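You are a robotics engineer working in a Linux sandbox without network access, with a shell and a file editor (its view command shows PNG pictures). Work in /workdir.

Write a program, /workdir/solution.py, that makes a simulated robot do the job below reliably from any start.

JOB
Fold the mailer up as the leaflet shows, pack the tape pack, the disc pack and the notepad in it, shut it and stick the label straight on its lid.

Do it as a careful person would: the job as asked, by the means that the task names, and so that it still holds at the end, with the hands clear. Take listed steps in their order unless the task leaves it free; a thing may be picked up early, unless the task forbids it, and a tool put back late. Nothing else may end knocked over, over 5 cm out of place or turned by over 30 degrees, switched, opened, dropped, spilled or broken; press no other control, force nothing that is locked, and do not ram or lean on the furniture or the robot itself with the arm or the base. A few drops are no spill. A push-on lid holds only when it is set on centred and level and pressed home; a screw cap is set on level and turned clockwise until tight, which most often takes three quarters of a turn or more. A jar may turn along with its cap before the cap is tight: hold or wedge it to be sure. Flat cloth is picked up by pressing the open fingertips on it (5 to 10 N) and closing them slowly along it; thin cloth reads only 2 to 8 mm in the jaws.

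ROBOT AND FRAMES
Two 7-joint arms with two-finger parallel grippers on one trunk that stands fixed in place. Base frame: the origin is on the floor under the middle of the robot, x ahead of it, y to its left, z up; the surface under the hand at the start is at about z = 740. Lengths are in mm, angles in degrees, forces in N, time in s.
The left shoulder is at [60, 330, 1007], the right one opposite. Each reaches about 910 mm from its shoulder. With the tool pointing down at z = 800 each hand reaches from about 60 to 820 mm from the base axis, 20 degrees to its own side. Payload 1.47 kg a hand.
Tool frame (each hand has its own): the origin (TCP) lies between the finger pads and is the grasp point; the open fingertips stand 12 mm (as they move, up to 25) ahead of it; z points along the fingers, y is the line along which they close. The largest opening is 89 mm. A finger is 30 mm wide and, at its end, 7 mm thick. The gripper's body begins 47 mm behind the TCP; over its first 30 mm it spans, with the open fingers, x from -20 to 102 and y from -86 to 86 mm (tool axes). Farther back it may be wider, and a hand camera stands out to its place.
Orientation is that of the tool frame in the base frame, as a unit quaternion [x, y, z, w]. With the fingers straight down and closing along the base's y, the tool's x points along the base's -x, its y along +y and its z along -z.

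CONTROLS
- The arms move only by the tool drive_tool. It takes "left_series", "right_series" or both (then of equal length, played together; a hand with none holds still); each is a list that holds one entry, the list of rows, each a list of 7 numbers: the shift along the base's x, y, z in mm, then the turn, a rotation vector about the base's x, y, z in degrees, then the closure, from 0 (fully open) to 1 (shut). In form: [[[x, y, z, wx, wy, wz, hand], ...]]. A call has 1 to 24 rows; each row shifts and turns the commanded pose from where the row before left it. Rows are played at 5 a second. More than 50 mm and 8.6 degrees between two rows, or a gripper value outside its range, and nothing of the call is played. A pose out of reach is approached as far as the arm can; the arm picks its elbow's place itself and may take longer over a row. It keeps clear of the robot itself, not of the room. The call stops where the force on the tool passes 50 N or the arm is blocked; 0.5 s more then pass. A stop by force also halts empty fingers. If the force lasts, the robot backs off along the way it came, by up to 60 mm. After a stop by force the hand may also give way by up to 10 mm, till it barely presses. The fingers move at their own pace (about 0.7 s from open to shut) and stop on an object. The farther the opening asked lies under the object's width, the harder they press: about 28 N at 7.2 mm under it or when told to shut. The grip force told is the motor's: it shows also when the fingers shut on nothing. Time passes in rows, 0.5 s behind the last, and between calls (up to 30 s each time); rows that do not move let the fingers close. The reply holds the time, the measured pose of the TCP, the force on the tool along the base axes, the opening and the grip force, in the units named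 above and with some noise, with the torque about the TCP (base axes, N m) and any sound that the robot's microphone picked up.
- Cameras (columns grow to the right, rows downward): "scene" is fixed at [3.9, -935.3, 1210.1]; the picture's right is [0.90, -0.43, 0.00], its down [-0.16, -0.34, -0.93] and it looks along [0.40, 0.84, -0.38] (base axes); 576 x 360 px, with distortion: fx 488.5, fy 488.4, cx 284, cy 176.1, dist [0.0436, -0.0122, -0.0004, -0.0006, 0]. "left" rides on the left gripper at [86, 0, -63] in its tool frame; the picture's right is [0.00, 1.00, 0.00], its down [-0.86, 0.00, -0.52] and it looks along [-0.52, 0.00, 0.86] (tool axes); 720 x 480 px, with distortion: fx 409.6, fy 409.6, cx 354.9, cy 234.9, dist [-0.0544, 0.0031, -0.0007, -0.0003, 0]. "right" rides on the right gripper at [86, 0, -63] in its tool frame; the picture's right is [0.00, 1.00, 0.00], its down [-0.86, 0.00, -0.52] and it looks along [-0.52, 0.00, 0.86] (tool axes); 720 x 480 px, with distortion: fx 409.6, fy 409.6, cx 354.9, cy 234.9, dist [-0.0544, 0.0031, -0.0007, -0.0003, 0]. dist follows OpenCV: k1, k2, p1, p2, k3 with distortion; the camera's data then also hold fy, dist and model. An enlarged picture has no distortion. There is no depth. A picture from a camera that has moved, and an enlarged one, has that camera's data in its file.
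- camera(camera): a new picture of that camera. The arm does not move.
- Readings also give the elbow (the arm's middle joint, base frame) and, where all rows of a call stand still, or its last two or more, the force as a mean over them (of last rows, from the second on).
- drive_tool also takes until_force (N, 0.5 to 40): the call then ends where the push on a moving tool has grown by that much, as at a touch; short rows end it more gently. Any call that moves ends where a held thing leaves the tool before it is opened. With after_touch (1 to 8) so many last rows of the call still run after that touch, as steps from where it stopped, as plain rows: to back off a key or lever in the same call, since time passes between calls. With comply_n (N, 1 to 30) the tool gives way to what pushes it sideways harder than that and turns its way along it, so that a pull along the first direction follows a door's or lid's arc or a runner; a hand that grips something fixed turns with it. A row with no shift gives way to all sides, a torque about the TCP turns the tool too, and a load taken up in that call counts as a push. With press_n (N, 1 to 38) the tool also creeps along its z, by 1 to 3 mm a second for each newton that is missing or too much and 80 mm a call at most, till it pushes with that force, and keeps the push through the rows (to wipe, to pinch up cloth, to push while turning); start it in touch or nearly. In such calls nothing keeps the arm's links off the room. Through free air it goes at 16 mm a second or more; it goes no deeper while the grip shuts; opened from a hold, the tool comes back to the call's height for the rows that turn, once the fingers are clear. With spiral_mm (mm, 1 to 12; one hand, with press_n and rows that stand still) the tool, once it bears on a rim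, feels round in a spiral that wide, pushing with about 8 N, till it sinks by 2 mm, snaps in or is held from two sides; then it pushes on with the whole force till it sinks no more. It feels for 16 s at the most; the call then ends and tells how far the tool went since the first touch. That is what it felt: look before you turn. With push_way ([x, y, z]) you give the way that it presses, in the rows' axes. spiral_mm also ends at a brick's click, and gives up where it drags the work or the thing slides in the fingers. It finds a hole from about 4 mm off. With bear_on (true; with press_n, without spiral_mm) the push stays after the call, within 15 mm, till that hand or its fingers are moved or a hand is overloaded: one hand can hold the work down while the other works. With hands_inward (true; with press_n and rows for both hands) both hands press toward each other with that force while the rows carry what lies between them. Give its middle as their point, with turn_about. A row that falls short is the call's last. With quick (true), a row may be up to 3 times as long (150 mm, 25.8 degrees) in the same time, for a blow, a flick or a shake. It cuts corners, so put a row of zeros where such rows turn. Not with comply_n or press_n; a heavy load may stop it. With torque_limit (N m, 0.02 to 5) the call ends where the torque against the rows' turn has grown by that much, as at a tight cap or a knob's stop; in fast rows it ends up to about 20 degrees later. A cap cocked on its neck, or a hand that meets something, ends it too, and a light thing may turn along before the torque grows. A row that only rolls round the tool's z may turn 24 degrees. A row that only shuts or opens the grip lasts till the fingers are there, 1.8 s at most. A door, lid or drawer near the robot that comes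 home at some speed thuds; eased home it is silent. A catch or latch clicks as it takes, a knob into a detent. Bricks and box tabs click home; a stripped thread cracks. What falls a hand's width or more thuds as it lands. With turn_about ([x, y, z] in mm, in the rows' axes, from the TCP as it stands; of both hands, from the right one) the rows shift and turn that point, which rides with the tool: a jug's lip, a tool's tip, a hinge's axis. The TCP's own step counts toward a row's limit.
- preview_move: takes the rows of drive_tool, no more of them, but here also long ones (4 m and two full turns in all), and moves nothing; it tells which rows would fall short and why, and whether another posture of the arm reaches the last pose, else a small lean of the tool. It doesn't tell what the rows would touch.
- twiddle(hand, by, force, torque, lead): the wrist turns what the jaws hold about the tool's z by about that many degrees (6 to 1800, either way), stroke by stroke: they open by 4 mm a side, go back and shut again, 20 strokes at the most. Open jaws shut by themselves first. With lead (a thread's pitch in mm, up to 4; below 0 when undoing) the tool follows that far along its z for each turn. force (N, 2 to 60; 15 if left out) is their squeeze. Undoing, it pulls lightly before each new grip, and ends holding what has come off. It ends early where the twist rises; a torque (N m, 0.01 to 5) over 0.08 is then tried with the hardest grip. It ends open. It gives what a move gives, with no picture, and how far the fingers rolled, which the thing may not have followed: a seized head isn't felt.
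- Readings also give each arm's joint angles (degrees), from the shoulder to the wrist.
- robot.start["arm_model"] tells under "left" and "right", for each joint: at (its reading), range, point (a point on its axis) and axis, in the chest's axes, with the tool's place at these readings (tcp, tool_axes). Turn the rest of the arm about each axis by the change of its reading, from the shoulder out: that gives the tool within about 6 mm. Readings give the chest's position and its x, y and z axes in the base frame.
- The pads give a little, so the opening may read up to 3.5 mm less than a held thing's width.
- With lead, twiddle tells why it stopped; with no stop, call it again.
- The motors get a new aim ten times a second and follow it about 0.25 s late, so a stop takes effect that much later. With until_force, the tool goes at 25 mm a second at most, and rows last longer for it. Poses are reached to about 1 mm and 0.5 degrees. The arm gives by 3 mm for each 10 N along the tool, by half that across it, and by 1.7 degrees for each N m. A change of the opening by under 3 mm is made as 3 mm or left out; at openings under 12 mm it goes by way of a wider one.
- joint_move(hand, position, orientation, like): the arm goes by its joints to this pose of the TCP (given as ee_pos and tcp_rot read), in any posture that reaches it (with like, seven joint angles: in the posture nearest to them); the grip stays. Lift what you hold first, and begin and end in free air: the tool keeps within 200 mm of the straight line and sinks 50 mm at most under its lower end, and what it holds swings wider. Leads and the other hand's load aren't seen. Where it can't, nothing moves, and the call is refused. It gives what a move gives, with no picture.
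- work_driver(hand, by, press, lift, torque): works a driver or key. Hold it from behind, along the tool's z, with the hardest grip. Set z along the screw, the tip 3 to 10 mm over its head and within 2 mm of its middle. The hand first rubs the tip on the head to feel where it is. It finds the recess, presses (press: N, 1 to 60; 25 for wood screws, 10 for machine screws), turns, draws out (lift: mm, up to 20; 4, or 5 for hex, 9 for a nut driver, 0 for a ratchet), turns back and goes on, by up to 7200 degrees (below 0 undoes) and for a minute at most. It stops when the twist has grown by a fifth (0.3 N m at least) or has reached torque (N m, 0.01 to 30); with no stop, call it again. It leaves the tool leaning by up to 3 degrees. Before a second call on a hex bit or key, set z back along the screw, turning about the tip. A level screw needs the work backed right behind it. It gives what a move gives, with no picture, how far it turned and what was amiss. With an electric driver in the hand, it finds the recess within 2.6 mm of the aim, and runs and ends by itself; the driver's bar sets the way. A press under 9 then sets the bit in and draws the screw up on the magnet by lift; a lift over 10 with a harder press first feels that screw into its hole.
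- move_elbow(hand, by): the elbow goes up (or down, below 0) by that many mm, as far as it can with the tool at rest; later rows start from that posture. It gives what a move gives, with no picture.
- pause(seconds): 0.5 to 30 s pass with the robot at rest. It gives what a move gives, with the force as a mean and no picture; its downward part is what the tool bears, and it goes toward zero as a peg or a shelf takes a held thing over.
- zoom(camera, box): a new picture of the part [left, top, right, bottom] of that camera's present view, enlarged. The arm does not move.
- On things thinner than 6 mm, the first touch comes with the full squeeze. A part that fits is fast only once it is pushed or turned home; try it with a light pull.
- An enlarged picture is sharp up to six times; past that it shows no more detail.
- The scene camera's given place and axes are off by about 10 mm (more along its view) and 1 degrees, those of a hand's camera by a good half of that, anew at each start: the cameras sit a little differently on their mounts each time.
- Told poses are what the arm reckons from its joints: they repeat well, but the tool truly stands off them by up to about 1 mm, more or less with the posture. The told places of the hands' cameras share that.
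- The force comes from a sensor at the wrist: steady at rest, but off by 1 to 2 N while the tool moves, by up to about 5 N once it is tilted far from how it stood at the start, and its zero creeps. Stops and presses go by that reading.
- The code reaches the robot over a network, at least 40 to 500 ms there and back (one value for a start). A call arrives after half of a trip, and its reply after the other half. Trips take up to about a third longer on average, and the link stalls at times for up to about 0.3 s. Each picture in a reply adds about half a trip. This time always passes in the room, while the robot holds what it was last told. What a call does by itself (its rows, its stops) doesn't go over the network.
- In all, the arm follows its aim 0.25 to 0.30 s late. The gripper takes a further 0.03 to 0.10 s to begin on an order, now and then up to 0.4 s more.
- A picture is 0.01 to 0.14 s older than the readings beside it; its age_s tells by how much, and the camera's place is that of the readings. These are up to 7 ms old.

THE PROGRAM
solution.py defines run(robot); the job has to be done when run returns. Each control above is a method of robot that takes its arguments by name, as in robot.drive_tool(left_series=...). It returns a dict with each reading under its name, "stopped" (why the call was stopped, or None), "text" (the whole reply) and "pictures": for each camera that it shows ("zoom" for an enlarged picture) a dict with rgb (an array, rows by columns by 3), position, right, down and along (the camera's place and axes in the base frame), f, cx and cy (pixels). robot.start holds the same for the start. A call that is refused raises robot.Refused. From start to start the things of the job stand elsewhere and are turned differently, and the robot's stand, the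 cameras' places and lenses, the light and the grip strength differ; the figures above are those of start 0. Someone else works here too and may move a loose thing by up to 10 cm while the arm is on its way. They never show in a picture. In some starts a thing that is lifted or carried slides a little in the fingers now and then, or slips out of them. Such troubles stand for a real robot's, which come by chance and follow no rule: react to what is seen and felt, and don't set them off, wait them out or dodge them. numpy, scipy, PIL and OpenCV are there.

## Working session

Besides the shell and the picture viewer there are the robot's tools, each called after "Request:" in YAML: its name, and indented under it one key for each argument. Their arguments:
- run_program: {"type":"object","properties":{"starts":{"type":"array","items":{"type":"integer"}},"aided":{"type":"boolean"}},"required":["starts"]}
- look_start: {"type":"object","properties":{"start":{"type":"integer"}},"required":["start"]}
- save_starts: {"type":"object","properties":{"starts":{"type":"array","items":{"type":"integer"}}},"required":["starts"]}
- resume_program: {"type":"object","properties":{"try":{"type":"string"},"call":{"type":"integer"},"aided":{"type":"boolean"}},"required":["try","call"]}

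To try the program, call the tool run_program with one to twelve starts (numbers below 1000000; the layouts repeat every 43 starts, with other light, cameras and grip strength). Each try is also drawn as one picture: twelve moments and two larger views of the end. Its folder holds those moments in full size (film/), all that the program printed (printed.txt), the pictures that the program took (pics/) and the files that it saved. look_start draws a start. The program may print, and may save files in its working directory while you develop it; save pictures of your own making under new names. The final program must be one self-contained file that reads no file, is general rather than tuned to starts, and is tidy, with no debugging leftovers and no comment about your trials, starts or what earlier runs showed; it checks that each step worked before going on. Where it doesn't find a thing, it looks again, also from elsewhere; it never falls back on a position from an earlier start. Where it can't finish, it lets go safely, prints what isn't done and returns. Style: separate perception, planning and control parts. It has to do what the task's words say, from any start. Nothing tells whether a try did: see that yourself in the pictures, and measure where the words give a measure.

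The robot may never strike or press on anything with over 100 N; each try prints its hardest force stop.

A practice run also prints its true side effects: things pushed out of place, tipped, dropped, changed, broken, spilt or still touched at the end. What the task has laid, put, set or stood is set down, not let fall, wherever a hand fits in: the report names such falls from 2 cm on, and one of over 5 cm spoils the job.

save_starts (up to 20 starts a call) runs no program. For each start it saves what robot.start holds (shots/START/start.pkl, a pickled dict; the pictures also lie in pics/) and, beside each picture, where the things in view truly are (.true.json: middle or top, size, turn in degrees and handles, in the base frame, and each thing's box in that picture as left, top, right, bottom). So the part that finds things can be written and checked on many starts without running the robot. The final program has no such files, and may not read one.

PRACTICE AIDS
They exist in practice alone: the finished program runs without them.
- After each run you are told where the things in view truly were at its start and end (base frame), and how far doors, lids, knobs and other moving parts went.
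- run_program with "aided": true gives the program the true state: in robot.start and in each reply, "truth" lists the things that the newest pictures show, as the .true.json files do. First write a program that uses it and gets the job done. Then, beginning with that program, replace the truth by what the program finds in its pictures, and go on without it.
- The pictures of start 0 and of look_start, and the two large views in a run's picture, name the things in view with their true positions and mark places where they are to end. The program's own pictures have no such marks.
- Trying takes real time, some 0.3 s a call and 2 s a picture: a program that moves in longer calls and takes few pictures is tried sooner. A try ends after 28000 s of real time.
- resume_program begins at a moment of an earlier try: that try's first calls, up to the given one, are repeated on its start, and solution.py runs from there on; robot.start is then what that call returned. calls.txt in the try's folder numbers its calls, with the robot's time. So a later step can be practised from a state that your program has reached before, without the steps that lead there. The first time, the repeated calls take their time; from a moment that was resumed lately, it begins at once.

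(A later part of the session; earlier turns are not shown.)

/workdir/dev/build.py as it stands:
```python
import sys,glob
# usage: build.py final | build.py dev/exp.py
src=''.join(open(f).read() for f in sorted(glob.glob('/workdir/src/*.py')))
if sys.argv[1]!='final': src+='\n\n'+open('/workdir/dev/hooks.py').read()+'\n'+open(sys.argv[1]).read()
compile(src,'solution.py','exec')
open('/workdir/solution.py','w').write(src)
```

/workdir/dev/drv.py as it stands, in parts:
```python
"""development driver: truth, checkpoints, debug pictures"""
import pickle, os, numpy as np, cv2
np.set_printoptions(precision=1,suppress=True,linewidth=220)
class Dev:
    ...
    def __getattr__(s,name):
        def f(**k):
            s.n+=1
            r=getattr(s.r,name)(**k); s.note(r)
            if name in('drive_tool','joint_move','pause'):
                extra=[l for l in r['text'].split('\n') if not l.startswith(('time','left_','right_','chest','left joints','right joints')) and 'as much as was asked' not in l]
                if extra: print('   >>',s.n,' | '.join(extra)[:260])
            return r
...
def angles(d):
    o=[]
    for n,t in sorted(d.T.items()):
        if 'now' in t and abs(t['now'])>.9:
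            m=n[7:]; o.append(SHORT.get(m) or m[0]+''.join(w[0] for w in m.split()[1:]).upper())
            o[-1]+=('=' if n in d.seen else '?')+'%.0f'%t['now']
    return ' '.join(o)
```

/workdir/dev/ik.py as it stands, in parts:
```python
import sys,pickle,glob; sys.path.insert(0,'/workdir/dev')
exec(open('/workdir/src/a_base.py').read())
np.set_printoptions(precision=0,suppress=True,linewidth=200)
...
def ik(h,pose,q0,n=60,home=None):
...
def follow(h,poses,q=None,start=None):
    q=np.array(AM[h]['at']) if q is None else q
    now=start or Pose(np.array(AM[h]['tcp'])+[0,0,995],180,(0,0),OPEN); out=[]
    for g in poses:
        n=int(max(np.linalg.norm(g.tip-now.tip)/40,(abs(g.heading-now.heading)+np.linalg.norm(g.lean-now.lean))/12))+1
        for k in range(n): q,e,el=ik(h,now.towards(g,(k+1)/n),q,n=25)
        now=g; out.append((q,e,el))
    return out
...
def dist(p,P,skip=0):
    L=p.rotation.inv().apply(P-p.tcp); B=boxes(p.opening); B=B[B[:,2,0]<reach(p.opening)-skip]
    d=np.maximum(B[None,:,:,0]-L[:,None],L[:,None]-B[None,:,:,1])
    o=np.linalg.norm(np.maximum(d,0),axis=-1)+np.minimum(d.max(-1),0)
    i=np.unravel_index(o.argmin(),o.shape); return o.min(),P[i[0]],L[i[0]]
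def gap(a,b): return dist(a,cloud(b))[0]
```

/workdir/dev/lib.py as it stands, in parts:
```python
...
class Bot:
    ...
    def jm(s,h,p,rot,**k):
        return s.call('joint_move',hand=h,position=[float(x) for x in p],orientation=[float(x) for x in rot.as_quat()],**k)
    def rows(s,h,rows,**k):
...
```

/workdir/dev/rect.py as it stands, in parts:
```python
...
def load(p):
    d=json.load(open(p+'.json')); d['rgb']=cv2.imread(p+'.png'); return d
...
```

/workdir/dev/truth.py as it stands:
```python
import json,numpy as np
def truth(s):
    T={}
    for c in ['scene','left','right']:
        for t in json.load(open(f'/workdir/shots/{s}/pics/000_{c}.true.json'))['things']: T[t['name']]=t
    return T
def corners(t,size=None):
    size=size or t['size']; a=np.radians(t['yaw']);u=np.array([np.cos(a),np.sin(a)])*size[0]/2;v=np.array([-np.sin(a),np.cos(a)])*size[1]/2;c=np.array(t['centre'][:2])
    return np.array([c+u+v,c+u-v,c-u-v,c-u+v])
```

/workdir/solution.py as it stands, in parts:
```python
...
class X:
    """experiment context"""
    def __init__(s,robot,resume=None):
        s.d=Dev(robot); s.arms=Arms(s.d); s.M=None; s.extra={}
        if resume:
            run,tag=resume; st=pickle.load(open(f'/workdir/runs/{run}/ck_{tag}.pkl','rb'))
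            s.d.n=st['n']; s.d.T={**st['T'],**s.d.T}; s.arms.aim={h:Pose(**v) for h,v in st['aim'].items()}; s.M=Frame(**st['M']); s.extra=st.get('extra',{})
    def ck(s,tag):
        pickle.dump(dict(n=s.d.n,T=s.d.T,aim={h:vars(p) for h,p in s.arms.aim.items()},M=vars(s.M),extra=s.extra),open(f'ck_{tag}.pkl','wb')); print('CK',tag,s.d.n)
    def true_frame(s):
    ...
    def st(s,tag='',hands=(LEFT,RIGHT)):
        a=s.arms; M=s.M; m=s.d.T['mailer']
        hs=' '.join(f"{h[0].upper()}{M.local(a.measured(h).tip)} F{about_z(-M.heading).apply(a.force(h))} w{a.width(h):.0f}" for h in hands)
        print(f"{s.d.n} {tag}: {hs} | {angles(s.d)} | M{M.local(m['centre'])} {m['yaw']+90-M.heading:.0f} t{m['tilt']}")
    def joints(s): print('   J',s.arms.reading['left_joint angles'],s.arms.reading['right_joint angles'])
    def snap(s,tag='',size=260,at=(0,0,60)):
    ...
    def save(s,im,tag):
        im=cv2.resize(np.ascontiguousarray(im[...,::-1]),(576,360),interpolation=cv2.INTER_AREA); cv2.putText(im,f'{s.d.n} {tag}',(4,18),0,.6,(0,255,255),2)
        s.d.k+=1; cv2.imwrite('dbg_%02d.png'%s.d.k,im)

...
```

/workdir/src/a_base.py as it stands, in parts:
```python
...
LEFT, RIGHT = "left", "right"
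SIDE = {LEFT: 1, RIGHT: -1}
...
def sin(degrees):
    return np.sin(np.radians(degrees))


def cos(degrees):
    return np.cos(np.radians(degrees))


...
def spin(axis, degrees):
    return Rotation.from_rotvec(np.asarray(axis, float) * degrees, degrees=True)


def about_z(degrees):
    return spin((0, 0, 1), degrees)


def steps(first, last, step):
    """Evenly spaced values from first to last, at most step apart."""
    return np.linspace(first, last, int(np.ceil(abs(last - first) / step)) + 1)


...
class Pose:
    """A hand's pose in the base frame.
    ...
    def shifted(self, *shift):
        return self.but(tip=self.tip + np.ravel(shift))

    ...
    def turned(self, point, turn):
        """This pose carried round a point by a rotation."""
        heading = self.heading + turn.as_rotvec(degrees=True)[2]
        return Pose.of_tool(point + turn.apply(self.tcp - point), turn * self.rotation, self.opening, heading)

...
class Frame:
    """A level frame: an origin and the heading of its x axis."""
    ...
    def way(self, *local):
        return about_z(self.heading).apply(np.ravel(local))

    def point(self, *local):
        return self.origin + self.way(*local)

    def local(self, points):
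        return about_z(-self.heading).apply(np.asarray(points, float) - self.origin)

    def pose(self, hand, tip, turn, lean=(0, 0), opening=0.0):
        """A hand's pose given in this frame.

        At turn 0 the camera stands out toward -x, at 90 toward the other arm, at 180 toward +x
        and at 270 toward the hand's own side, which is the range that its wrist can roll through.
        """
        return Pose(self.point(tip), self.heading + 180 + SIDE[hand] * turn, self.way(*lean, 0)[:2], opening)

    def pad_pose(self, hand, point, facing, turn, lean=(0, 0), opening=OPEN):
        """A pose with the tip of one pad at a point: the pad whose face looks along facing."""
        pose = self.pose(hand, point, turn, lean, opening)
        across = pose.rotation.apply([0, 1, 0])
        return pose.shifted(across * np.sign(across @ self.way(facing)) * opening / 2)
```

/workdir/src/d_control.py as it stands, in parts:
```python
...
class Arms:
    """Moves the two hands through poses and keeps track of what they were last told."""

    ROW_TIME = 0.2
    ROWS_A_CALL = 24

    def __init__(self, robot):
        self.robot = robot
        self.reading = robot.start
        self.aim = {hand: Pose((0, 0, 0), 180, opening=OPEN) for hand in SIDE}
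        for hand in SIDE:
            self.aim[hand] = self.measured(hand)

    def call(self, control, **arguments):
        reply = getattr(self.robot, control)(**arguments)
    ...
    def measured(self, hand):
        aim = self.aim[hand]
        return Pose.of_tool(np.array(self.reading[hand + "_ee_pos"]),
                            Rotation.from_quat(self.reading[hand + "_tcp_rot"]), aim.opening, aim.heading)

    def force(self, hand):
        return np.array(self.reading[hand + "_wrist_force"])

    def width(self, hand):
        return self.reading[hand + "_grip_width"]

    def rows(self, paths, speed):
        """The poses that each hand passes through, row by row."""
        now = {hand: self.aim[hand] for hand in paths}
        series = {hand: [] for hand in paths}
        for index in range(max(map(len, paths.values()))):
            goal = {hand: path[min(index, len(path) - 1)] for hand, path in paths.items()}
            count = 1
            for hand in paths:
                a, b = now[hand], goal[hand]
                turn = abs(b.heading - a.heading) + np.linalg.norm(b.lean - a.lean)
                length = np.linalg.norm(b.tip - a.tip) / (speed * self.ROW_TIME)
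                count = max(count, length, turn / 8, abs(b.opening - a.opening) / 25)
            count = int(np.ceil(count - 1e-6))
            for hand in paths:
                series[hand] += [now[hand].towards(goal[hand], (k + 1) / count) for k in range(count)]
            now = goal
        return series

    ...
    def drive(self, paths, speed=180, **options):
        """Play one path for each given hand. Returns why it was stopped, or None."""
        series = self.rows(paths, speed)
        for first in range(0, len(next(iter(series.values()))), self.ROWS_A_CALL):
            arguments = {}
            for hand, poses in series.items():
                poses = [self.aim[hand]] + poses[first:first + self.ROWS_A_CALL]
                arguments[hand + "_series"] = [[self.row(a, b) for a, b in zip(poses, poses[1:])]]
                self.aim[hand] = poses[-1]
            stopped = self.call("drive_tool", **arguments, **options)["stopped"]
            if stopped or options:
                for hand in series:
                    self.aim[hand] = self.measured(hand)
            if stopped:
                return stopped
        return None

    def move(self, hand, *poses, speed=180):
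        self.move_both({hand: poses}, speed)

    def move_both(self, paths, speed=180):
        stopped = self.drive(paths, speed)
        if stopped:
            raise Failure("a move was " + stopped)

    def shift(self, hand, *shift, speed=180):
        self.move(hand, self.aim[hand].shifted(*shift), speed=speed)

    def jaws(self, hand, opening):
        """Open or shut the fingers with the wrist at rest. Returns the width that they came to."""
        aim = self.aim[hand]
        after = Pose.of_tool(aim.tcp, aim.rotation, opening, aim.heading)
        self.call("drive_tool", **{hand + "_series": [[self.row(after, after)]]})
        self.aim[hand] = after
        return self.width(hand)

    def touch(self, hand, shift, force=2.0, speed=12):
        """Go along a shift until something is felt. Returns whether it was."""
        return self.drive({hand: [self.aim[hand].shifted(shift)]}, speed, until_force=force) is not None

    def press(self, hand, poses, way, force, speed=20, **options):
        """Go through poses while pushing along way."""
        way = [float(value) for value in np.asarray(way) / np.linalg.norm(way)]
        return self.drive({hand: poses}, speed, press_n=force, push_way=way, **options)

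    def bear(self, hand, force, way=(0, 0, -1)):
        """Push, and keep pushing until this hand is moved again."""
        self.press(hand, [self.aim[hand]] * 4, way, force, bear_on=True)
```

```bash
cd /workdir
python3 - <<'EOF'
p='/workdir/src/d_control.py'; s=open(p).read()
s=s.replace('''        series = self.rows(paths, speed)
''','''        for hand in paths:
            if np.linalg.norm(self.force(hand)) < self.UNLOADED:
                self.aim[hand] = self.measured(hand)
        series = self.rows(paths, speed)
''').replace('''    ROWS_A_CALL = 24
''','''    ROWS_A_CALL = 24
    UNLOADED = 2.5
''')
open(p,'w').write(s)
p='/workdir/src/a_base.py'; s=open(p).read()
s+='''

# The mailer's measures, in its own frame: origin under the middle of its base, x toward the lid, y to the left.
TABLE = 740.0
CARD = 3.0
HALF_DEPTH, HALF_WIDTH, WALL = 61.5, 103.2, 73.0
'''
open(p,'w').write(s)
EOF
cat > src/e_fold.py <<'EOF'

# ---------------------------------------------------------------- control: folding the mailer

class Folder:
    """Folds the mailer. box is its frame as last seen or carried."""

    GRIP_Y, GRIP_Z = 28, 48

    def __init__(self, arms, box):
        self.arms = arms
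        self.box = box

    def about_y(self, pose, x, degrees):
        """A pose carried round a crease that lies on the table at x. Positive is away from the robot."""
        return pose.turned(self.box.point(x, 0, CARD / 2), spin(self.box.way(0, 1, 0), degrees))

    def front_grip(self, hand, angle=90, opening=0.0, y=None):
        """The pose of a hand on the front wall when that stands at this angle."""
        y = SIDE[hand] * self.GRIP_Y if y is None else y
        upright = self.box.pose(hand, (-HALF_DEPTH, y, self.GRIP_Z), 90, opening=opening)
        return self.about_y(upright, -HALF_DEPTH, angle - 90)

    def hold_down(self, hand, pose, force):
        self.arms.touch(hand, (0, 0, -20))
        self.arms.bear(hand, force, self.box.way(-0.3, 0, -1))

    def let_go(self, hand):
        """Take the push off a holding hand straight upward, so that it drags nothing."""
        self.arms.shift(hand, 0, 0, 30, speed=40)

    def lift_front_wall(self):
        """Pry the front wall off the table with a pad pressed against its edge, and take hold of it."""
        arms, box, y = self.arms, self.box, -self.GRIP_Y

        def pad(x, z, opening=44):
            return box.pad_pose(RIGHT, (x, y, z), (1, 0, 0), 90, (-6, 0), opening)

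        def edge(angle):
            return box.way(-WALL * cos(angle), 0, WALL * sin(angle))

        holder = box.pose(LEFT, (42, y, 17), 225, (22, 20))
        start = pad(-HALF_DEPTH - WALL - 6, 7)
        arms.move_both({LEFT: [holder.shifted(0, 0, 150), holder], RIGHT: [start.shifted(0, 0, 160), start]})
        arms.touch(RIGHT, (0, 0, -12))
        self.hold_down(LEFT, holder, 34)
        arms.press(RIGHT, [arms.aim[RIGHT]] * 8, box.way(1, 0, -0.1), 14)
        for first, last in ((0, 8), (8, 20), (20, 35), (35, 50), (50, 64)):
            now, middle = arms.aim[RIGHT], (first + last) / 2
            path = [now.shifted(edge(angle) - edge(first)) for angle in steps(first, last, 1.5 if first < 10 else 3)[1:]]
            arms.press(RIGHT, path, box.way(cos(middle), 0, -sin(middle)), 14 if last < 60 else 8)
        arms.move(RIGHT, pad(-85, 56, 36), speed=40)
        arms.move(RIGHT, pad(-HALF_DEPTH - 6, self.GRIP_Z, 16), speed=40)
        self.let_go(LEFT)
        arms.move(RIGHT, self.front_grip(RIGHT, opening=14), speed=40)
        arms.move(RIGHT, self.front_grip(RIGHT))

    def carry(self, hand, goal, speed=70):
        """Slide the mailer over the table by what a hand holds of it."""
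        start, grip = self.box, self.arms.aim[hand]
        turn = goal.heading - start.heading
        path = [grip.turned(start.origin, about_z(turn * part)).shifted((goal.origin - start.origin) * part)
                for part in np.linspace(0, 1, 2 + int(abs(turn) / 3))[1:]]
        self.arms.move(hand, *path, speed=speed)
        self.box = goal

    def overfold_front_wall(self, top=142):
        path = [*steps(90, top, 6)[1:], *steps(top, 88, 6)[1:]]
        self.arms.move(RIGHT, *[self.front_grip(RIGHT, angle) for angle in path], speed=60)

    def break_back_crease(self):
        """Hold the back wall down and swing the base up by the front wall."""
        arms, box = self.arms, self.box

        def swung(angle):
            grip = self.front_grip(RIGHT, 90 + angle * 0.1)
            hinge = box.point(-HALF_DEPTH, 0, CARD / 2)
            depth = 2 * HALF_DEPTH
            return grip.shifted(box.point(HALF_DEPTH - depth * cos(angle), 0, CARD / 2 + depth * sin(angle)) - hinge)

        holder = box.pose(LEFT, (112, 0, 17), 225, (15, 25))
        arms.move(LEFT, holder.shifted(0, 0, 30), holder)
        self.hold_down(LEFT, holder, 14)
        arms.move(RIGHT, *map(swung, steps(0, 100, 5)), speed=80)
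        arms.move(RIGHT, *map(swung, steps(100, 60, 5)), speed=80)
        self.let_go(LEFT)
        arms.move(LEFT, arms.aim[LEFT].shifted(box.way(0, 200, 130)))
        arms.move(RIGHT, *map(swung, steps(60, 0, 5)), speed=80)
EOF
cat > dev/hooks.py <<'EOF'
import sys; sys.path.insert(0,'/workdir/dev')
from drv import *
class X:
    """experiment context"""
    def __init__(s,robot,resume=None):
        s.d=Dev(robot); s.arms=Arms(s.d); s.extra={}; s.f=Folder(s.arms,None); s.auto=True; s.last=''
        if resume:
            run,tag=resume; st=pickle.load(open(glob.glob(f'/workdir/runs/{run}*/ck_{tag}.pkl')[0],'rb'))
            s.d.n=st['n']; s.d.T={**st['T'],**s.d.T}; s.arms.aim={h:Pose(**v) for h,v in st['aim'].items()}; s.f.box=Frame(**st['M']); s.extra=st.get('extra',{})
        else: s.frame()
        if 'cam' not in s.extra: s.extra['cam']={k:v for k,v in robot.start['pictures']['scene'].items() if k!='rgb'}
        call=s.arms.call
        def traced(control,**k):
            r=call(control,**k)
            if s.auto and control in('drive_tool','joint_move'):
                fr=sys._getframe(1)
                while fr.f_locals.get('self') is s.arms or fr.f_code.co_name in('hold_down','let_go','traced'): fr=fr.f_back
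                s.st(fr.f_code.co_name[:9],[h for h in SIDE if h+'_series' in k or k.get('hand')==h])
            return r
        s.arms.call=traced
    @property
    def M(s): return s.f.box
    def ck(s,tag):
        pickle.dump(dict(n=s.d.n,T=s.d.T,aim={h:vars(p) for h,p in s.arms.aim.items()},M=vars(s.M),extra=s.extra),open(f'ck_{tag}.pkl','wb')); print('CK',tag,s.d.n)
    def true_frame(s):
        m=s.d.T['mailer']; return Frame((m['centre'][0],m['centre'][1],740),m['yaw']+90)
    def frame(s):
        s.f.box=s.true_frame(); return s.M
    def st(s,tag='',hands=(LEFT,RIGHT)):
        a=s.arms; M=s.M; m=s.d.T['mailer']; I=lambda v:','.join('%.0f'%(c+1e-3) for c in v).replace('-0','0')
        hs=' '.join(f"{h[0].upper()}({I(M.local(a.measured(h).tip))})F({I(about_z(-M.heading).apply(a.force(h)))})w{a.width(h):.0f}" for h in hands)
        an=angles(s.d); ms=f"M({I(M.local(m['centre']))}) {m['yaw']+90-M.heading:.0f} t{m['tilt']}"
        new=[t for t in an.split() if t not in s.last.split()]; s.last=an
        print(f"{s.d.n} {tag} {hs} {' '.join(new)} {ms}")
    def joints(s): print('   J',*[[int(v) for v in s.arms.reading[h+'_joint angles']] for h in SIDE])
    def snap(s,tag='',size=260,at=(0,0,60)):
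        c=s.extra['cam']
        v=s.M.point(at)-c['position']; z=v@c['along']; u=c['cx']+c['f']*(v@c['right'])/z; w=c['cy']+c['f']*(v@c['down'])/z; r=min(size*c['f']/z,287)
        u=np.clip(u,r,576-r); w=np.clip(w,r*.625,360-r*.625)
        im=s.arms.call('zoom',camera='scene',box=[int(u-r),int(w-r*.625),int(u+r),int(w+r*.625)])['pictures']['zoom']['rgb']
        s.save(im,tag); print(s.d.n,'snap',tag,angles(s.d))
    def hand(s,h,tag=''):
        s.save(s.arms.call('camera',camera=h)['pictures'][h]['rgb'],tag)
    def save(s,im,tag):
        im=cv2.resize(np.ascontiguousarray(im[...,::-1]),(576,360),interpolation=cv2.INTER_AREA); cv2.putText(im,f'{s.d.n} {tag}',(4,18),0,.6,(0,255,255),2)
        s.d.k+=1; cv2.imwrite('dbg_%02d.png'%s.d.k,im)
EOF
sed -i 's/^import pickle, os,/import glob, pickle, os,/' dev/drv.py
cat > dev/exp.py <<'EOF'
def run(robot):
    x=X(robot); a=x.arms; f=x.f
    f.lift_front_wall(); x.snap('grip'); x.ck('front')
    f.carry(RIGHT,Frame((440,-100,740),0))
    a.move(LEFT,a.aim[LEFT].shifted(120,150,60))
    f.overfold_front_wall(); a.jaws(RIGHT,34); x.snap('over'); a.jaws(RIGHT,0); x.ck('over')
    f.break_back_crease(); x.snap('back',330)
    a.jaws(RIGHT,40); a.jaws(RIGHT,0);  x.ck('back'); x.joints()
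EOF
python3 dev/build.py dev/exp.py
```

```text
(no output)
```

Request:
run_program:
  starts: [5]
  aided: true

```text
start 5: the program ran to its end; ended at 60 s after 34 calls; force stops 0; side effects: none; picture: runs/017_start5/film.png
truly, at the start (base frame, mm): mailer middle [486.0, -121.0, 741.0], turned -93.0 degrees; tape pack middle [420.0, 291.0, 756.0], turned -91.0 degrees; mailer inside top [490.0, -121.0, 743.0], turned -93.0 degrees; disc pack middle [520.0, 284.0, 756.0], turned -98.0 degrees; notepad middle [620.0, 277.0, 756.0], turned -89.0 degrees; label middle [393.0, -451.0, 815.0], turned -116.0 degrees; mailer right front ear middle [382.0, -243.0, 741.0], turned to -0.0 degrees (shut 90.0, open 0.0); mailer front wall middle [388.0, -115.0, 741.0], turned to 0.0 degrees (shut 90.0, open 0.0); mailer right outer wall middle [477.0, -261.0, 741.0], turned to 0.0 degrees (shut 90.0, open 0.0); mailer right wall top middle [475.0, -300.0, 741.0], turned to 0.0 degrees (shut 90.0, open 0.0); mailer right inner wall middle [473.0, -340.0, 741.0], turned to 0.0 degrees (shut 90.0, open 0.0); mailer right back ear middle [575.0, -254.0, 741.0], turned to 0.0 degrees (shut 90.0, open 0.0); mailer back wall middle [584.0, -127.0, 741.0], turned to -0.0 degrees (shut 90.0, open 0.0); mailer left front ear middle [397.0, 12.0, 741.0], turned to -0.0 degrees (shut 90.0, open 0.0); goods board middle [520.0, 284.0, 744.0], turned -94.0 degrees; mailer left inner wall middle [498.0, 98.0, 741.0], turned to 0.0 degrees (shut 90.0, open 0.0)
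truly, at the end (base frame, mm): mailer middle [481.0, -122.0, 741.0], turned -93.0 degrees; tape pack middle [420.0, 291.0, 756.0], turned -91.0 degrees; mailer inside top [485.0, -122.0, 743.0], turned -93.0 degrees; disc pack middle [520.0, 284.0, 756.0], turned -98.0 degrees; notepad middle [620.0, 277.0, 756.0], turned -89.0 degrees; label middle [393.0, -451.0, 815.0], turned -116.0 degrees; mailer front wall middle [387.0, -117.0, 757.0], turned to 26.1 degrees (shut 90.0, open 0.0); mailer right front ear middle [381.0, -244.0, 757.0], turned to 0.0 degrees (shut 90.0, open 0.0); mailer left front ear middle [395.0, 11.0, 757.0], turned to 0.0 degrees (shut 90.0, open 0.0); mailer right outer wall middle [473.0, -262.0, 742.0], turned to 0.0 degrees (shut 90.0, open 0.0); mailer left outer wall middle [489.0, 18.0, 742.0], turned to 0.0 degrees (shut 90.0, open 0.0); mailer left inner wall middle [494.0, 97.0, 742.0], turned to -0.0 degrees (shut 90.0, open 0.0); mailer left wall top middle [491.0, 58.0, 742.0], turned to -0.0 degrees (shut 90.0, open 0.0); mailer right wall top middle [471.0, -302.0, 742.0], turned to 0.0 degrees (shut 90.0, open 0.0); mailer back wall middle [579.0, -127.0, 741.0], turned to -0.0 degrees (shut 90.0, open 0.0); mailer left back ear middle [585.0, 0.0, 742.0], turned to 0.0 degrees (shut 90.0, open 0.0)
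truly, parts that move: mailer right front ear turns from 90 (shut) to 0 (open) degrees: -0 at the start, -0 to -0 on the way, 0 at the end; mailer front wall turns from 90 (shut) to 0 (open) degrees: 0 at the start, 0 to 50.7 on the way, 26.1 at the end; mailer right outer wall turns from 90 (shut) to 0 (open) degrees: 0 at the start, 0 to 0 on the way, 0 at the end; mailer right wall top turns from 90 (shut) to 0 (open) degrees: 0 at the start, 0 to 0 on the way, 0 at the end; mailer right inner wall turns from 90 (shut) to 0 (open) degrees: 0 at the start, 0 to 0 on the way, 0 at the end; mailer right back ear turns from 90 (shut) to 0 (open) degrees: 0 at the start, 0 to 0 on the way, 0 at the end; mailer back wall turns from 90 (shut) to 0 (open) degrees: -0 at the start, -0 to -0 on the way, -0 at the end; mailer left front ear turns from 90 (shut) to 0 (open) degrees: -0 at the start, -0 to -0 on the way, 0 at the end
1 lift_fron L(8,62,203)F(0,0,0)w22 R(-104,-42,193)F(0,0,0)w57  M(0,0,1) 0 t0
2 lift_fron L(43,-29,19)F(0,0,1)w0 R(-119,-28,10)F(0,1,1)w43  M(0,0,1) 0 t0
3 lift_fron R(-119,-28,3)F(0,0,0)w43  M(0,0,1) 0 t0
4 lift_fron L(42,-28,10)F(0,0,1)w0  M(0,0,1) 0 t0
5 lift_fron L(42,-28,9)F(-4,9,30)w0  M(0,0,1) 0 t0
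6 lift_fron R(-110,-29,1)F(-11,0,6)w47  M(1,-1,2) 0 t0
7 lift_fron R(-106,-30,7)F(-14,0,1)w48 F=5 M(4,-2,2) 0 t0
8 lift_fron R(-103,-31,22)F(-15,-1,0)w48 F=16 M(4,-2,2) 0 t0
9 lift_fron R(-94,-31,40)F(-15,-3,5)w48 F=32 M(4,-2,1) 0 t0
10 lift_fron R(-79,-30,58)F(-12,-5,9)w48 F=51 M(4,-2,1) 0 t0
11 lift_fron R(-59,-28,69)F(0,1,0)w44 F=26 M(4,-2,1) 0 t0
12 lift_fron R(-68,-28,58)F(0,1,1)w36  M(4,-2,1) 0 t0
13 lift_fron R(-59,-28,48)F(0,1,1)w16  M(4,-2,1) 0 t0
14 lift_fron L(33,-28,10)F(0,0,0)w0  M(-4,-1,1) 0 t0
15 lift_fron R(-62,-28,48)F(0,0,0)w13  M(-4,-1,1) 0 t0
16 lift_fron R(-62,-28,49)F(0,1,1)w0  M(-4,-1,1) 0 t0
17 snap grip F=26
CK front 17
18 carry R(-107,-12,48)F(0,0,1)w0  M(-4,-1,1) 0 t0
   >> 19 left hand out of reach, approached as far as the arm can: row 7 (row 7: the arm is stretched; short by 30.0 mm and 0.0 degrees)
19 run L(187,79,85)F(0,1,0)w0  M(42,-22,1) -3 t0
20 overfold_ R(-64,-27,48)F(0,0,0)w0  M(42,-22,1) -3 t0
21 run R(-64,-28,48)F(0,1,1)w34  M(42,-22,1) -3 t0
22 snap over F=26
23 run R(-64,-28,47)F(0,1,0)w0  M(42,-22,1) -3 t0
CK over 23
24 break_bac L(112,0,17)F(0,1,0)w0  M(42,-22,1) -3 t0
25 break_bac L(112,0,10)F(0,0,0)w0  M(42,-22,1) -3 t0
26 break_bac L(112,0,9)F(-2,5,15)w0  M(42,-22,2) -3 t0
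   >> 27 right hand out of reach, approached as far as the arm can: row 18 (row 18: the arm would meet the other arm; short by 10.0 mm and 0.0 degrees)
27 break_bac R(48,-28,169)F(0,0,0)w0  M(42,-22,2) -3 t0
   >> 28 right hand out of reach, approached as far as the arm can: row 1 (row 1: the arm would meet the other arm; short by 15.0 mm and 1.0 degrees)
28 break_bac R(48,-28,169)F(0,0,0)w0  M(42,-22,2) -3 t0
29 break_bac L(108,0,28)F(0,1,0)w0  M(41,-22,1) -3 t0
30 break_bac L(112,199,168)F(0,0,0)w0  M(41,-22,1) -3 t0
31 break_bac R(-62,-28,48)F(0,1,1)w0  M(41,-22,1) -3 t0
32 snap back F=26
33 run R(-62,-28,48)F(0,1,1)w40  M(41,-22,1) -3 t0
34 run R(-62,-28,48)F(0,1,1)w0  M(41,-22,1) -3 t0
CK back 34
   J [19, 22, -8, 95, 31, 74, 44] [54, -1, -22, 147, 0, 34, -57]
```

```bash
cd /workdir && python3 - <<'EOF'
p='/workdir/src/d_control.py'; s=open(p).read()
s=s.replace('''        self.press(hand, [self.aim[hand]] * 4, way, force, bear_on=True)
''','''        self.press(hand, [self.aim[hand]] * 4, way, force, bear_on=True)
        self.bearing[hand] = np.asarray(way) / np.linalg.norm(way) * (force * self.GIVE + 20)

    def ease_off(self, hand):
        """End a push by going back the way it came, so that the hand drags nothing along."""
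        self.shift(hand, -self.bearing.pop(hand), speed=50)
''').replace('''    UNLOADED = 2.5
''','''    UNLOADED = 2.5
    GIVE = 0.6
''').replace('''        self.reading = robot.start
''','''        self.reading = robot.start
        self.bearing = {}
''')
open(p,'w').write(s)
p='/workdir/src/e_fold.py'; s=open(p).read()
a=s.index('    def let_go'); b=s.index('    def lift_front_wall')
s=s[:a]+s[b:]
s=s.replace('self.let_go(LEFT)','arms.ease_off(LEFT)').replace('self.hold_down(LEFT, holder, ','self.hold_down(LEFT, ').replace('def hold_down(self, hand, pose, force)','def hold_down(self, hand, force)')
s=s.replace(', (35, 50), (50, 64)):',', (35, 52)):').replace('14 if last < 60 else 8','14')
s=s.replace('''        arms.move(RIGHT, pad(-85, 56, 36), speed=40)
''','''        arms.shift(RIGHT, box.way(22, 0, -2), speed=30)
''')
s=s.replace('(112, 0, 17), 225, (15, 25)','(112, 40, 19), 225, (12, 32)')
open(p,'w').write(s)
EOF
sed -i 's/a.move(LEFT,a.aim\[LEFT\].shifted(120,150,60))/a.move(LEFT,x.M.pose(LEFT,(90,200,120),225,(0,30)))/' dev/exp.py; python3 dev/build.py dev/exp.py
```

```text
(no output)
```

Request:
run_program:
  starts: [5]
  aided: true

```text
start 5: the program crashed; ended at 25 s after 11 calls; force stops 1, the hardest at 50 N; side effects: parcel is still touched; parcel front is still touched; picture: runs/018_start5/film.png
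truly, at the start (base frame, mm): mailer middle [486.0, -121.0, 741.0], turned -93.0 degrees; tape pack middle [420.0, 291.0, 756.0], turned -91.0 degrees; mailer inside top [490.0, -121.0, 743.0], turned -93.0 degrees; disc pack middle [520.0, 284.0, 756.0], turned -98.0 degrees; notepad middle [620.0, 277.0, 756.0], turned -89.0 degrees; label middle [393.0, -451.0, 815.0], turned -116.0 degrees; mailer right front ear middle [382.0, -243.0, 741.0], turned to -0.0 degrees (shut 90.0, open 0.0); mailer front wall middle [388.0, -115.0, 741.0], turned to 0.0 degrees (shut 90.0, open 0.0); mailer right outer wall middle [477.0, -261.0, 741.0], turned to 0.0 degrees (shut 90.0, open 0.0); mailer right wall top middle [475.0, -300.0, 741.0], turned to 0.0 degrees (shut 90.0, open 0.0); mailer right inner wall middle [473.0, -340.0, 741.0], turned to 0.0 degrees (shut 90.0, open 0.0); mailer right back ear middle [575.0, -254.0, 741.0], turned to 0.0 degrees (shut 90.0, open 0.0); mailer back wall middle [584.0, -127.0, 741.0], turned to -0.0 degrees (shut 90.0, open 0.0); mailer left front ear middle [397.0, 12.0, 741.0], turned to -0.0 degrees (shut 90.0, open 0.0); goods board middle [520.0, 284.0, 744.0], turned -94.0 degrees; mailer left inner wall middle [498.0, 98.0, 741.0], turned to 0.0 degrees (shut 90.0, open 0.0)
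truly, at the end (base frame, mm): mailer middle [492.0, -123.0, 743.0], turned -93.0 degrees; tape pack middle [420.0, 291.0, 756.0], turned -91.0 degrees; mailer inside top [496.0, -124.0, 744.0], turned -93.0 degrees; disc pack middle [520.0, 284.0, 756.0], turned -98.0 degrees; notepad middle [620.0, 277.0, 756.0], turned -89.0 degrees; label middle [393.0, -451.0, 815.0], turned -116.0 degrees; mailer back wall middle [590.0, -128.0, 742.0], turned to 1.1 degrees (shut 90.0, open 0.0); mailer front wall middle [419.0, -120.0, 778.0], turned to 70.6 degrees (shut 90.0, open 0.0); mailer right front ear middle [413.0, -247.0, 777.0], turned to 0.0 degrees (shut 90.0, open 0.0); mailer right back ear middle [583.0, -256.0, 742.0], turned to 0.0 degrees (shut 90.0, open 0.0); mailer right outer wall middle [485.0, -263.0, 743.0], turned to 0.0 degrees (shut 90.0, open 0.0); mailer lid middle [686.0, -133.0, 742.0], turned to 0.0 degrees (shut 90.0, open 0.0); mailer left back ear middle [595.0, -1.0, 742.0], turned to 0.0 degrees (shut 90.0, open 0.0); mailer left front ear middle [426.0, 8.0, 777.0], turned to 0.0 degrees (shut 90.0, open 0.0); mailer left outer wall middle [499.0, 17.0, 743.0], turned to 0.0 degrees (shut 90.0, open 0.0); mailer right wall top middle [483.0, -303.0, 743.0], turned to -0.0 degrees (shut 90.0, open 0.0)
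truly, parts that move: mailer right front ear turns from 90 (shut) to 0 (open) degrees: -0 at the start, -0 to -0 on the way, 0 at the end; mailer front wall turns from 90 (shut) to 0 (open) degrees: 0 at the start, 0 to 70.6 on the way, 70.6 at the end; mailer right outer wall turns from 90 (shut) to 0 (open) degrees: 0 at the start, 0 to 0 on the way, 0 at the end; mailer right wall top turns from 90 (shut) to 0 (open) degrees: 0 at the start, 0 to 0 on the way, -0 at the end; mailer right inner wall turns from 90 (shut) to 0 (open) degrees: 0 at the start, 0 to 0 on the way, 0 at the end; mailer right back ear turns from 90 (shut) to 0 (open) degrees: 0 at the start, 0 to 0 on the way, 0 at the end; mailer back wall turns from 90 (shut) to 0 (open) degrees: -0 at the start, -0 to 1.3 on the way, 1.1 at the end; mailer left front ear turns from 90 (shut) to 0 (open) degrees: -0 at the start, -0 to -0 on the way, 0 at the end
1 lift_fron L(8,62,203)F(0,0,0)w22 R(-105,-42,193)F(0,1,0)w55  M(0,0,1) 0 t0
2 lift_fron L(42,-28,17)F(0,0,0)w0 R(-119,-29,9)F(0,1,0)w44  M(0,0,1) 0 t0
3 lift_fron R(-119,-28,2)F(0,1,1)w44  M(0,0,1) 0 t0
4 lift_fron L(42,-28,10)F(0,0,0)w0  M(0,0,1) 0 t0
5 lift_fron L(42,-29,9)F(-4,9,30)w0  M(0,0,1) 0 t0
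6 lift_fron R(-109,-28,2)F(-13,1,8)w48  M(1,-1,1) 0 t0
7 lift_fron R(-106,-29,8)F(-13,1,0)w47 F=5 M(3,-2,2) 0 t0
8 lift_fron R(-103,-30,21)F(-15,-1,1)w48 F=16 M(4,-2,2) 0 t0
9 lift_fron R(-94,-30,41)F(-14,-3,6)w48 F=33 M(4,-2,1) 0 t0
10 lift_fron R(-77,-30,60)F(-11,-5,9)w47 F=53 M(4,-2,1) 0 t0
   >> 11 stops so far: 1, the hardest at 50 N | stopped in row 4 (right hand): the force on the tool passed its limit at 50 N (the readings are from after the stop); the commanded pose is now the measured one
11 lift_fron R(-51,-29,70)F(-2,0,1)w58 B=1 F=70 M(6,-2,3) 0 t1
Traceback (most recent call last):
  File "solution.py", line 388, in run
    f.lift_front_wall(); x.snap('grip'); x.ck('front')
    ~~~~~~~~~~~~~~~~~^^
  File "solution.py", line 300, in lift_front_wall
    arms.shift(RIGHT, box.way(22, 0, -2), speed=30)
    ~~~~~~~~~~^^^^^^^^^^^^^^^^^^^^^^^^^^^^^^^^^^^^^
  File "solution.py", line 227, in shift
    self.move(hand, self.aim[hand].shifted(*shift), speed=speed)
    ~~~~~~~~~^^^^^^^^^^^^^^^^^^^^^^^^^^^^^^^^^^^^^^^^^^^^^^^^^^^
  File "solution.py", line 219, in move
    self.move_both({hand: poses}, speed)
    ~~~~~~~~~~~~~~^^^^^^^^^^^^^^^^^^^^^^
  File "solution.py", line 224, in move_both
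    raise Failure("a move was " + stopped)
<run_path>.Failure: a move was stopped in row 4 (right hand): the force on the tool passed its limit at 50 N (the readings are from after the stop); the commanded pose is now the measured one
```

```bash
cd /workdir && python3 - <<'EOF'
p='/workdir/src/e_fold.py'; s=open(p).read()
s=s.replace('''        arms.shift(RIGHT, box.way(22, 0, -2), speed=30)
        arms.move(RIGHT, pad(-HALF_DEPTH - 6, self.GRIP_Z, 16), speed=40)
''','''        outside = -HALF_DEPTH - WALL - 8
        arms.move(RIGHT, pad(-115, 62), pad(outside, 50, 70), pad(outside, 6, 70), speed=70)
        arms.move(RIGHT, *[pad(-HALF_DEPTH - WALL * cos(angle), max(6, 79 * sin(angle) - 29),
                               np.interp(angle, (25, 50, 90), (70, 38, 16))) for angle in steps(20, 86, 6)], speed=50)
''').replace('(35, 52)','(35, 50)')
open(p,'w').write(s)
EOF
python3 dev/build.py dev/exp.py
```

```text
(no output)
```

Request:
run_program:
  starts: [5]
  aided: true

```text
start 5: the program ran to its end; ended at 64 s after 33 calls; force stops 0; side effects: none; picture: runs/019_start5/film.png
truly, at the start (base frame, mm): mailer middle [486.0, -121.0, 741.0], turned -93.0 degrees; tape pack middle [420.0, 291.0, 756.0], turned -91.0 degrees; mailer inside top [490.0, -121.0, 743.0], turned -93.0 degrees; disc pack middle [520.0, 284.0, 756.0], turned -98.0 degrees; notepad middle [620.0, 277.0, 756.0], turned -89.0 degrees; label middle [393.0, -451.0, 815.0], turned -116.0 degrees; mailer right front ear middle [382.0, -243.0, 741.0], turned to -0.0 degrees (shut 90.0, open 0.0); mailer front wall middle [388.0, -115.0, 741.0], turned to 0.0 degrees (shut 90.0, open 0.0); mailer right outer wall middle [477.0, -261.0, 741.0], turned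 to 0.0 degrees (shut 90.0, open 0.0); mailer right wall top middle [475.0, -300.0, 741.0], turned to 0.0 degrees (shut 90.0, open 0.0); mailer right inner wall middle [473.0, -340.0, 741.0], turned to 0.0 degrees (shut 90.0, open 0.0); mailer right back ear middle [575.0, -254.0, 741.0], turned to 0.0 degrees (shut 90.0, open 0.0); mailer back wall middle [584.0, -127.0, 741.0], turned to -0.0 degrees (shut 90.0, open 0.0); mailer left front ear middle [397.0, 12.0, 741.0], turned to -0.0 degrees (shut 90.0, open 0.0); goods board middle [520.0, 284.0, 744.0], turned -94.0 degrees; mailer left inner wall middle [498.0, 98.0, 741.0], turned to 0.0 degrees (shut 90.0, open 0.0)
truly, at the end (base frame, mm): mailer middle [565.0, -125.0, 742.0], turned -91.0 degrees; tape pack middle [420.0, 291.0, 756.0], turned -91.0 degrees; mailer inside top [569.0, -125.0, 743.0], turned -91.0 degrees; disc pack middle [520.0, 284.0, 756.0], turned -98.0 degrees; notepad middle [620.0, 277.0, 756.0], turned -89.0 degrees; label middle [393.0, -451.0, 815.0], turned -116.0 degrees; mailer front wall middle [472.0, -124.0, 759.0], turned to 29.6 degrees (shut 90.0, open 0.0); mailer right front ear middle [472.0, -251.0, 759.0], turned to 0.0 degrees (shut 90.0, open 0.0); mailer left front ear middle [475.0, 4.0, 759.0], turned to 0.0 degrees (shut 90.0, open 0.0); mailer left inner wall middle [568.0, 94.0, 742.0], turned to -0.0 degrees (shut 90.0, open 0.0); mailer left wall top middle [568.0, 55.0, 742.0], turned to -0.0 degrees (shut 90.0, open 0.0); goods board middle [520.0, 284.0, 744.0], turned -94.0 degrees; mailer left outer wall middle [567.0, 15.0, 742.0], turned to 0.0 degrees (shut 90.0, open 0.0); mailer right outer wall middle [564.0, -265.0, 742.0], turned to -0.0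 degrees (shut 90.0, open 0.0); mailer left back ear middle [664.0, 1.0, 742.0], turned to 0.0 degrees (shut 90.0, open 0.0); mailer right wall top middle [563.0, -305.0, 742.0], turned to -0.0 degrees (shut 90.0, open 0.0)
truly, parts that move: mailer right front ear turns from 90 (shut) to 0 (open) degrees: -0 at the start, -0 to -0 on the way, 0 at the end; mailer front wall turns from 90 (shut) to 0 (open) degrees: 0 at the start, 0 to 80.5 on the way, 29.6 at the end; mailer right outer wall turns from 90 (shut) to 0 (open) degrees: 0 at the start, -0.1 to 0 on the way, -0 at the end; mailer right wall top turns from 90 (shut) to 0 (open) degrees: 0 at the start, 0 to 0 on the way, -0 at the end; mailer right inner wall turns from 90 (shut) to 0 (open) degrees: 0 at the start, 0 to 0 on the way, 0 at the end; mailer right back ear turns from 90 (shut) to 0 (open) degrees: 0 at the start, 0 to 0 on the way, 0 at the end; mailer back wall turns from 90 (shut) to 0 (open) degrees: -0 at the start, -0.1 to 0.9 on the way, -0 at the end; mailer left front ear turns from 90 (shut) to 0 (open) degrees: -0 at the start, -0 to -0 on the way, 0 at the end
1 lift_fron L(8,62,203)F(0,0,0)w22 R(-105,-42,193)F(0,1,0)w55  M(0,0,1) 0 t0
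2 lift_fron L(42,-28,17)F(0,0,0)w0 R(-119,-29,9)F(0,1,0)w44  M(0,0,1) 0 t0
3 lift_fron R(-119,-28,2)F(0,1,1)w44  M(0,0,1) 0 t0
4 lift_fron L(42,-28,10)F(0,0,0)w0  M(0,0,1) 0 t0
5 lift_fron L(42,-29,9)F(-4,9,30)w0  M(0,0,1) 0 t0
6 lift_fron R(-109,-28,2)F(-13,1,8)w48  M(1,-1,1) 0 t0
7 lift_fron R(-106,-29,8)F(-13,1,0)w47 F=5 M(3,-2,2) 0 t0
8 lift_fron R(-103,-30,21)F(-15,-1,1)w48 F=16 M(4,-2,2) 0 t0
9 lift_fron R(-94,-30,41)F(-14,-3,6)w48 F=33 M(4,-2,1) 0 t0
10 lift_fron R(-79,-30,58)F(-12,-6,9)w47 F=51 M(4,-2,1) 0 t0
11 lift_fron R(-101,-26,9)F(0,1,1)w70 F=21 M(4,-2,1) 0 t0
12 lift_fron R(-59,-28,51)F(-3,0,2)w18 F=80 M(4,-2,2) 0 t0
13 lift_fron L(45,-29,20)F(0,0,0)w0 F=43 M(48,0,3) 1 t1
14 lift_fron R(-62,-28,48)F(0,0,1)w14 F=39 M(49,-1,2) 1 t0
15 lift_fron R(-62,-28,48)F(0,0,0)w0  M(53,-1,2) 1 t0
16 snap grip F=39
CK front 16
17 carry R(-107,-12,48)F(0,1,1)w0 F=38 M(53,-1,2) 1 t0
18 run L(89,200,120)F(0,1,0)w0  M(99,-25,2) -2 t0
19 overfold_ R(-64,-28,48)F(0,1,0)w0 F=30 M(125,-25,2) -1 t0
20 run R(-64,-29,48)F(0,0,1)w34  M(125,-25,2) -1 t0
21 snap over F=30
22 run R(-64,-29,48)F(0,0,0)w0  M(125,-25,2) -1 t0
CK over 22
23 break_bac L(112,40,18)F(0,1,0)w0  M(125,-25,2) -1 t0
24 break_bac L(112,40,11)F(0,1,1)w0  M(125,-25,1) -1 t0
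25 break_bac L(112,40,10)F(-3,4,15)w0  M(125,-25,1) -1 t0
26 break_bac R(91,-28,168)F(0,0,1)w0  M(125,-25,1) -1 t0
27 break_bac R(5,-27,155)F(0,0,1)w0  M(125,-25,1) -1 t0
28 break_bac L(117,40,28)F(0,1,0)w0  M(125,-25,2) -1 t0
29 break_bac L(120,240,166)F(0,1,0)w0  M(125,-25,2) -1 t0
30 break_bac R(-61,-27,48)F(0,1,1)w0  M(125,-25,2) -1 t0
31 snap back F=30
32 run R(-61,-28,48)F(0,1,1)w40  M(125,-25,2) -1 t0
33 run R(-61,-28,48)F(0,1,1)w0  M(125,-25,2) -1 t0
CK back 33
   J [20, 20, -16, 100, 40, 74, 32] [57, -1, -24, 147, -1, 33, -56]
```

```bash
cd /workdir && python3 - <<'EOF'
p='/workdir/src/e_fold.py'; s=open(p).read()
s=s.replace('''        arms.ease_off(LEFT)
        arms.move(RIGHT, self.front_grip(RIGHT, opening=14), speed=40)
        arms.move(RIGHT, self.front_grip(RIGHT))
''','''        arms.move(RIGHT, self.front_grip(RIGHT, opening=14), self.front_grip(RIGHT), speed=40)
        arms.ease_off(LEFT)
        arms.move(RIGHT, self.front_grip(RIGHT), speed=40)
''')
open(p,'w').write(s)
EOF
cat > dev/exp.py <<'EOF'
def run(robot):
    x=X(robot,('019',None)); a=x.arms; f=x.f
EOF
cat > dev/exp.py <<'EOF'
def run(robot):
    x=X(robot); a=x.arms; f=x.f
    x.auto=False; f.lift_front_wall(); x.auto=True; x.st('front'); x.ck('front')
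    f.carry(RIGHT,Frame((440,-100,740),0))
    a.move(LEFT,x.M.pose(LEFT,(90,200,120),225,(0,30)))
    f.overfold_front_wall()
    def rest():
        a.move(RIGHT,f.front_grip(RIGHT,78),speed=40); a.jaws(RIGHT,34); a.jaws(RIGHT,0); a.move(RIGHT,f.front_grip(RIGHT),speed=40)
    rest(); x.ck('over')
    f.break_back_crease(); x.snap('back',330)
    rest();  x.ck('back'); x.joints()
EOF
python3 dev/build.py dev/exp.py
```

```text
(no output)
```

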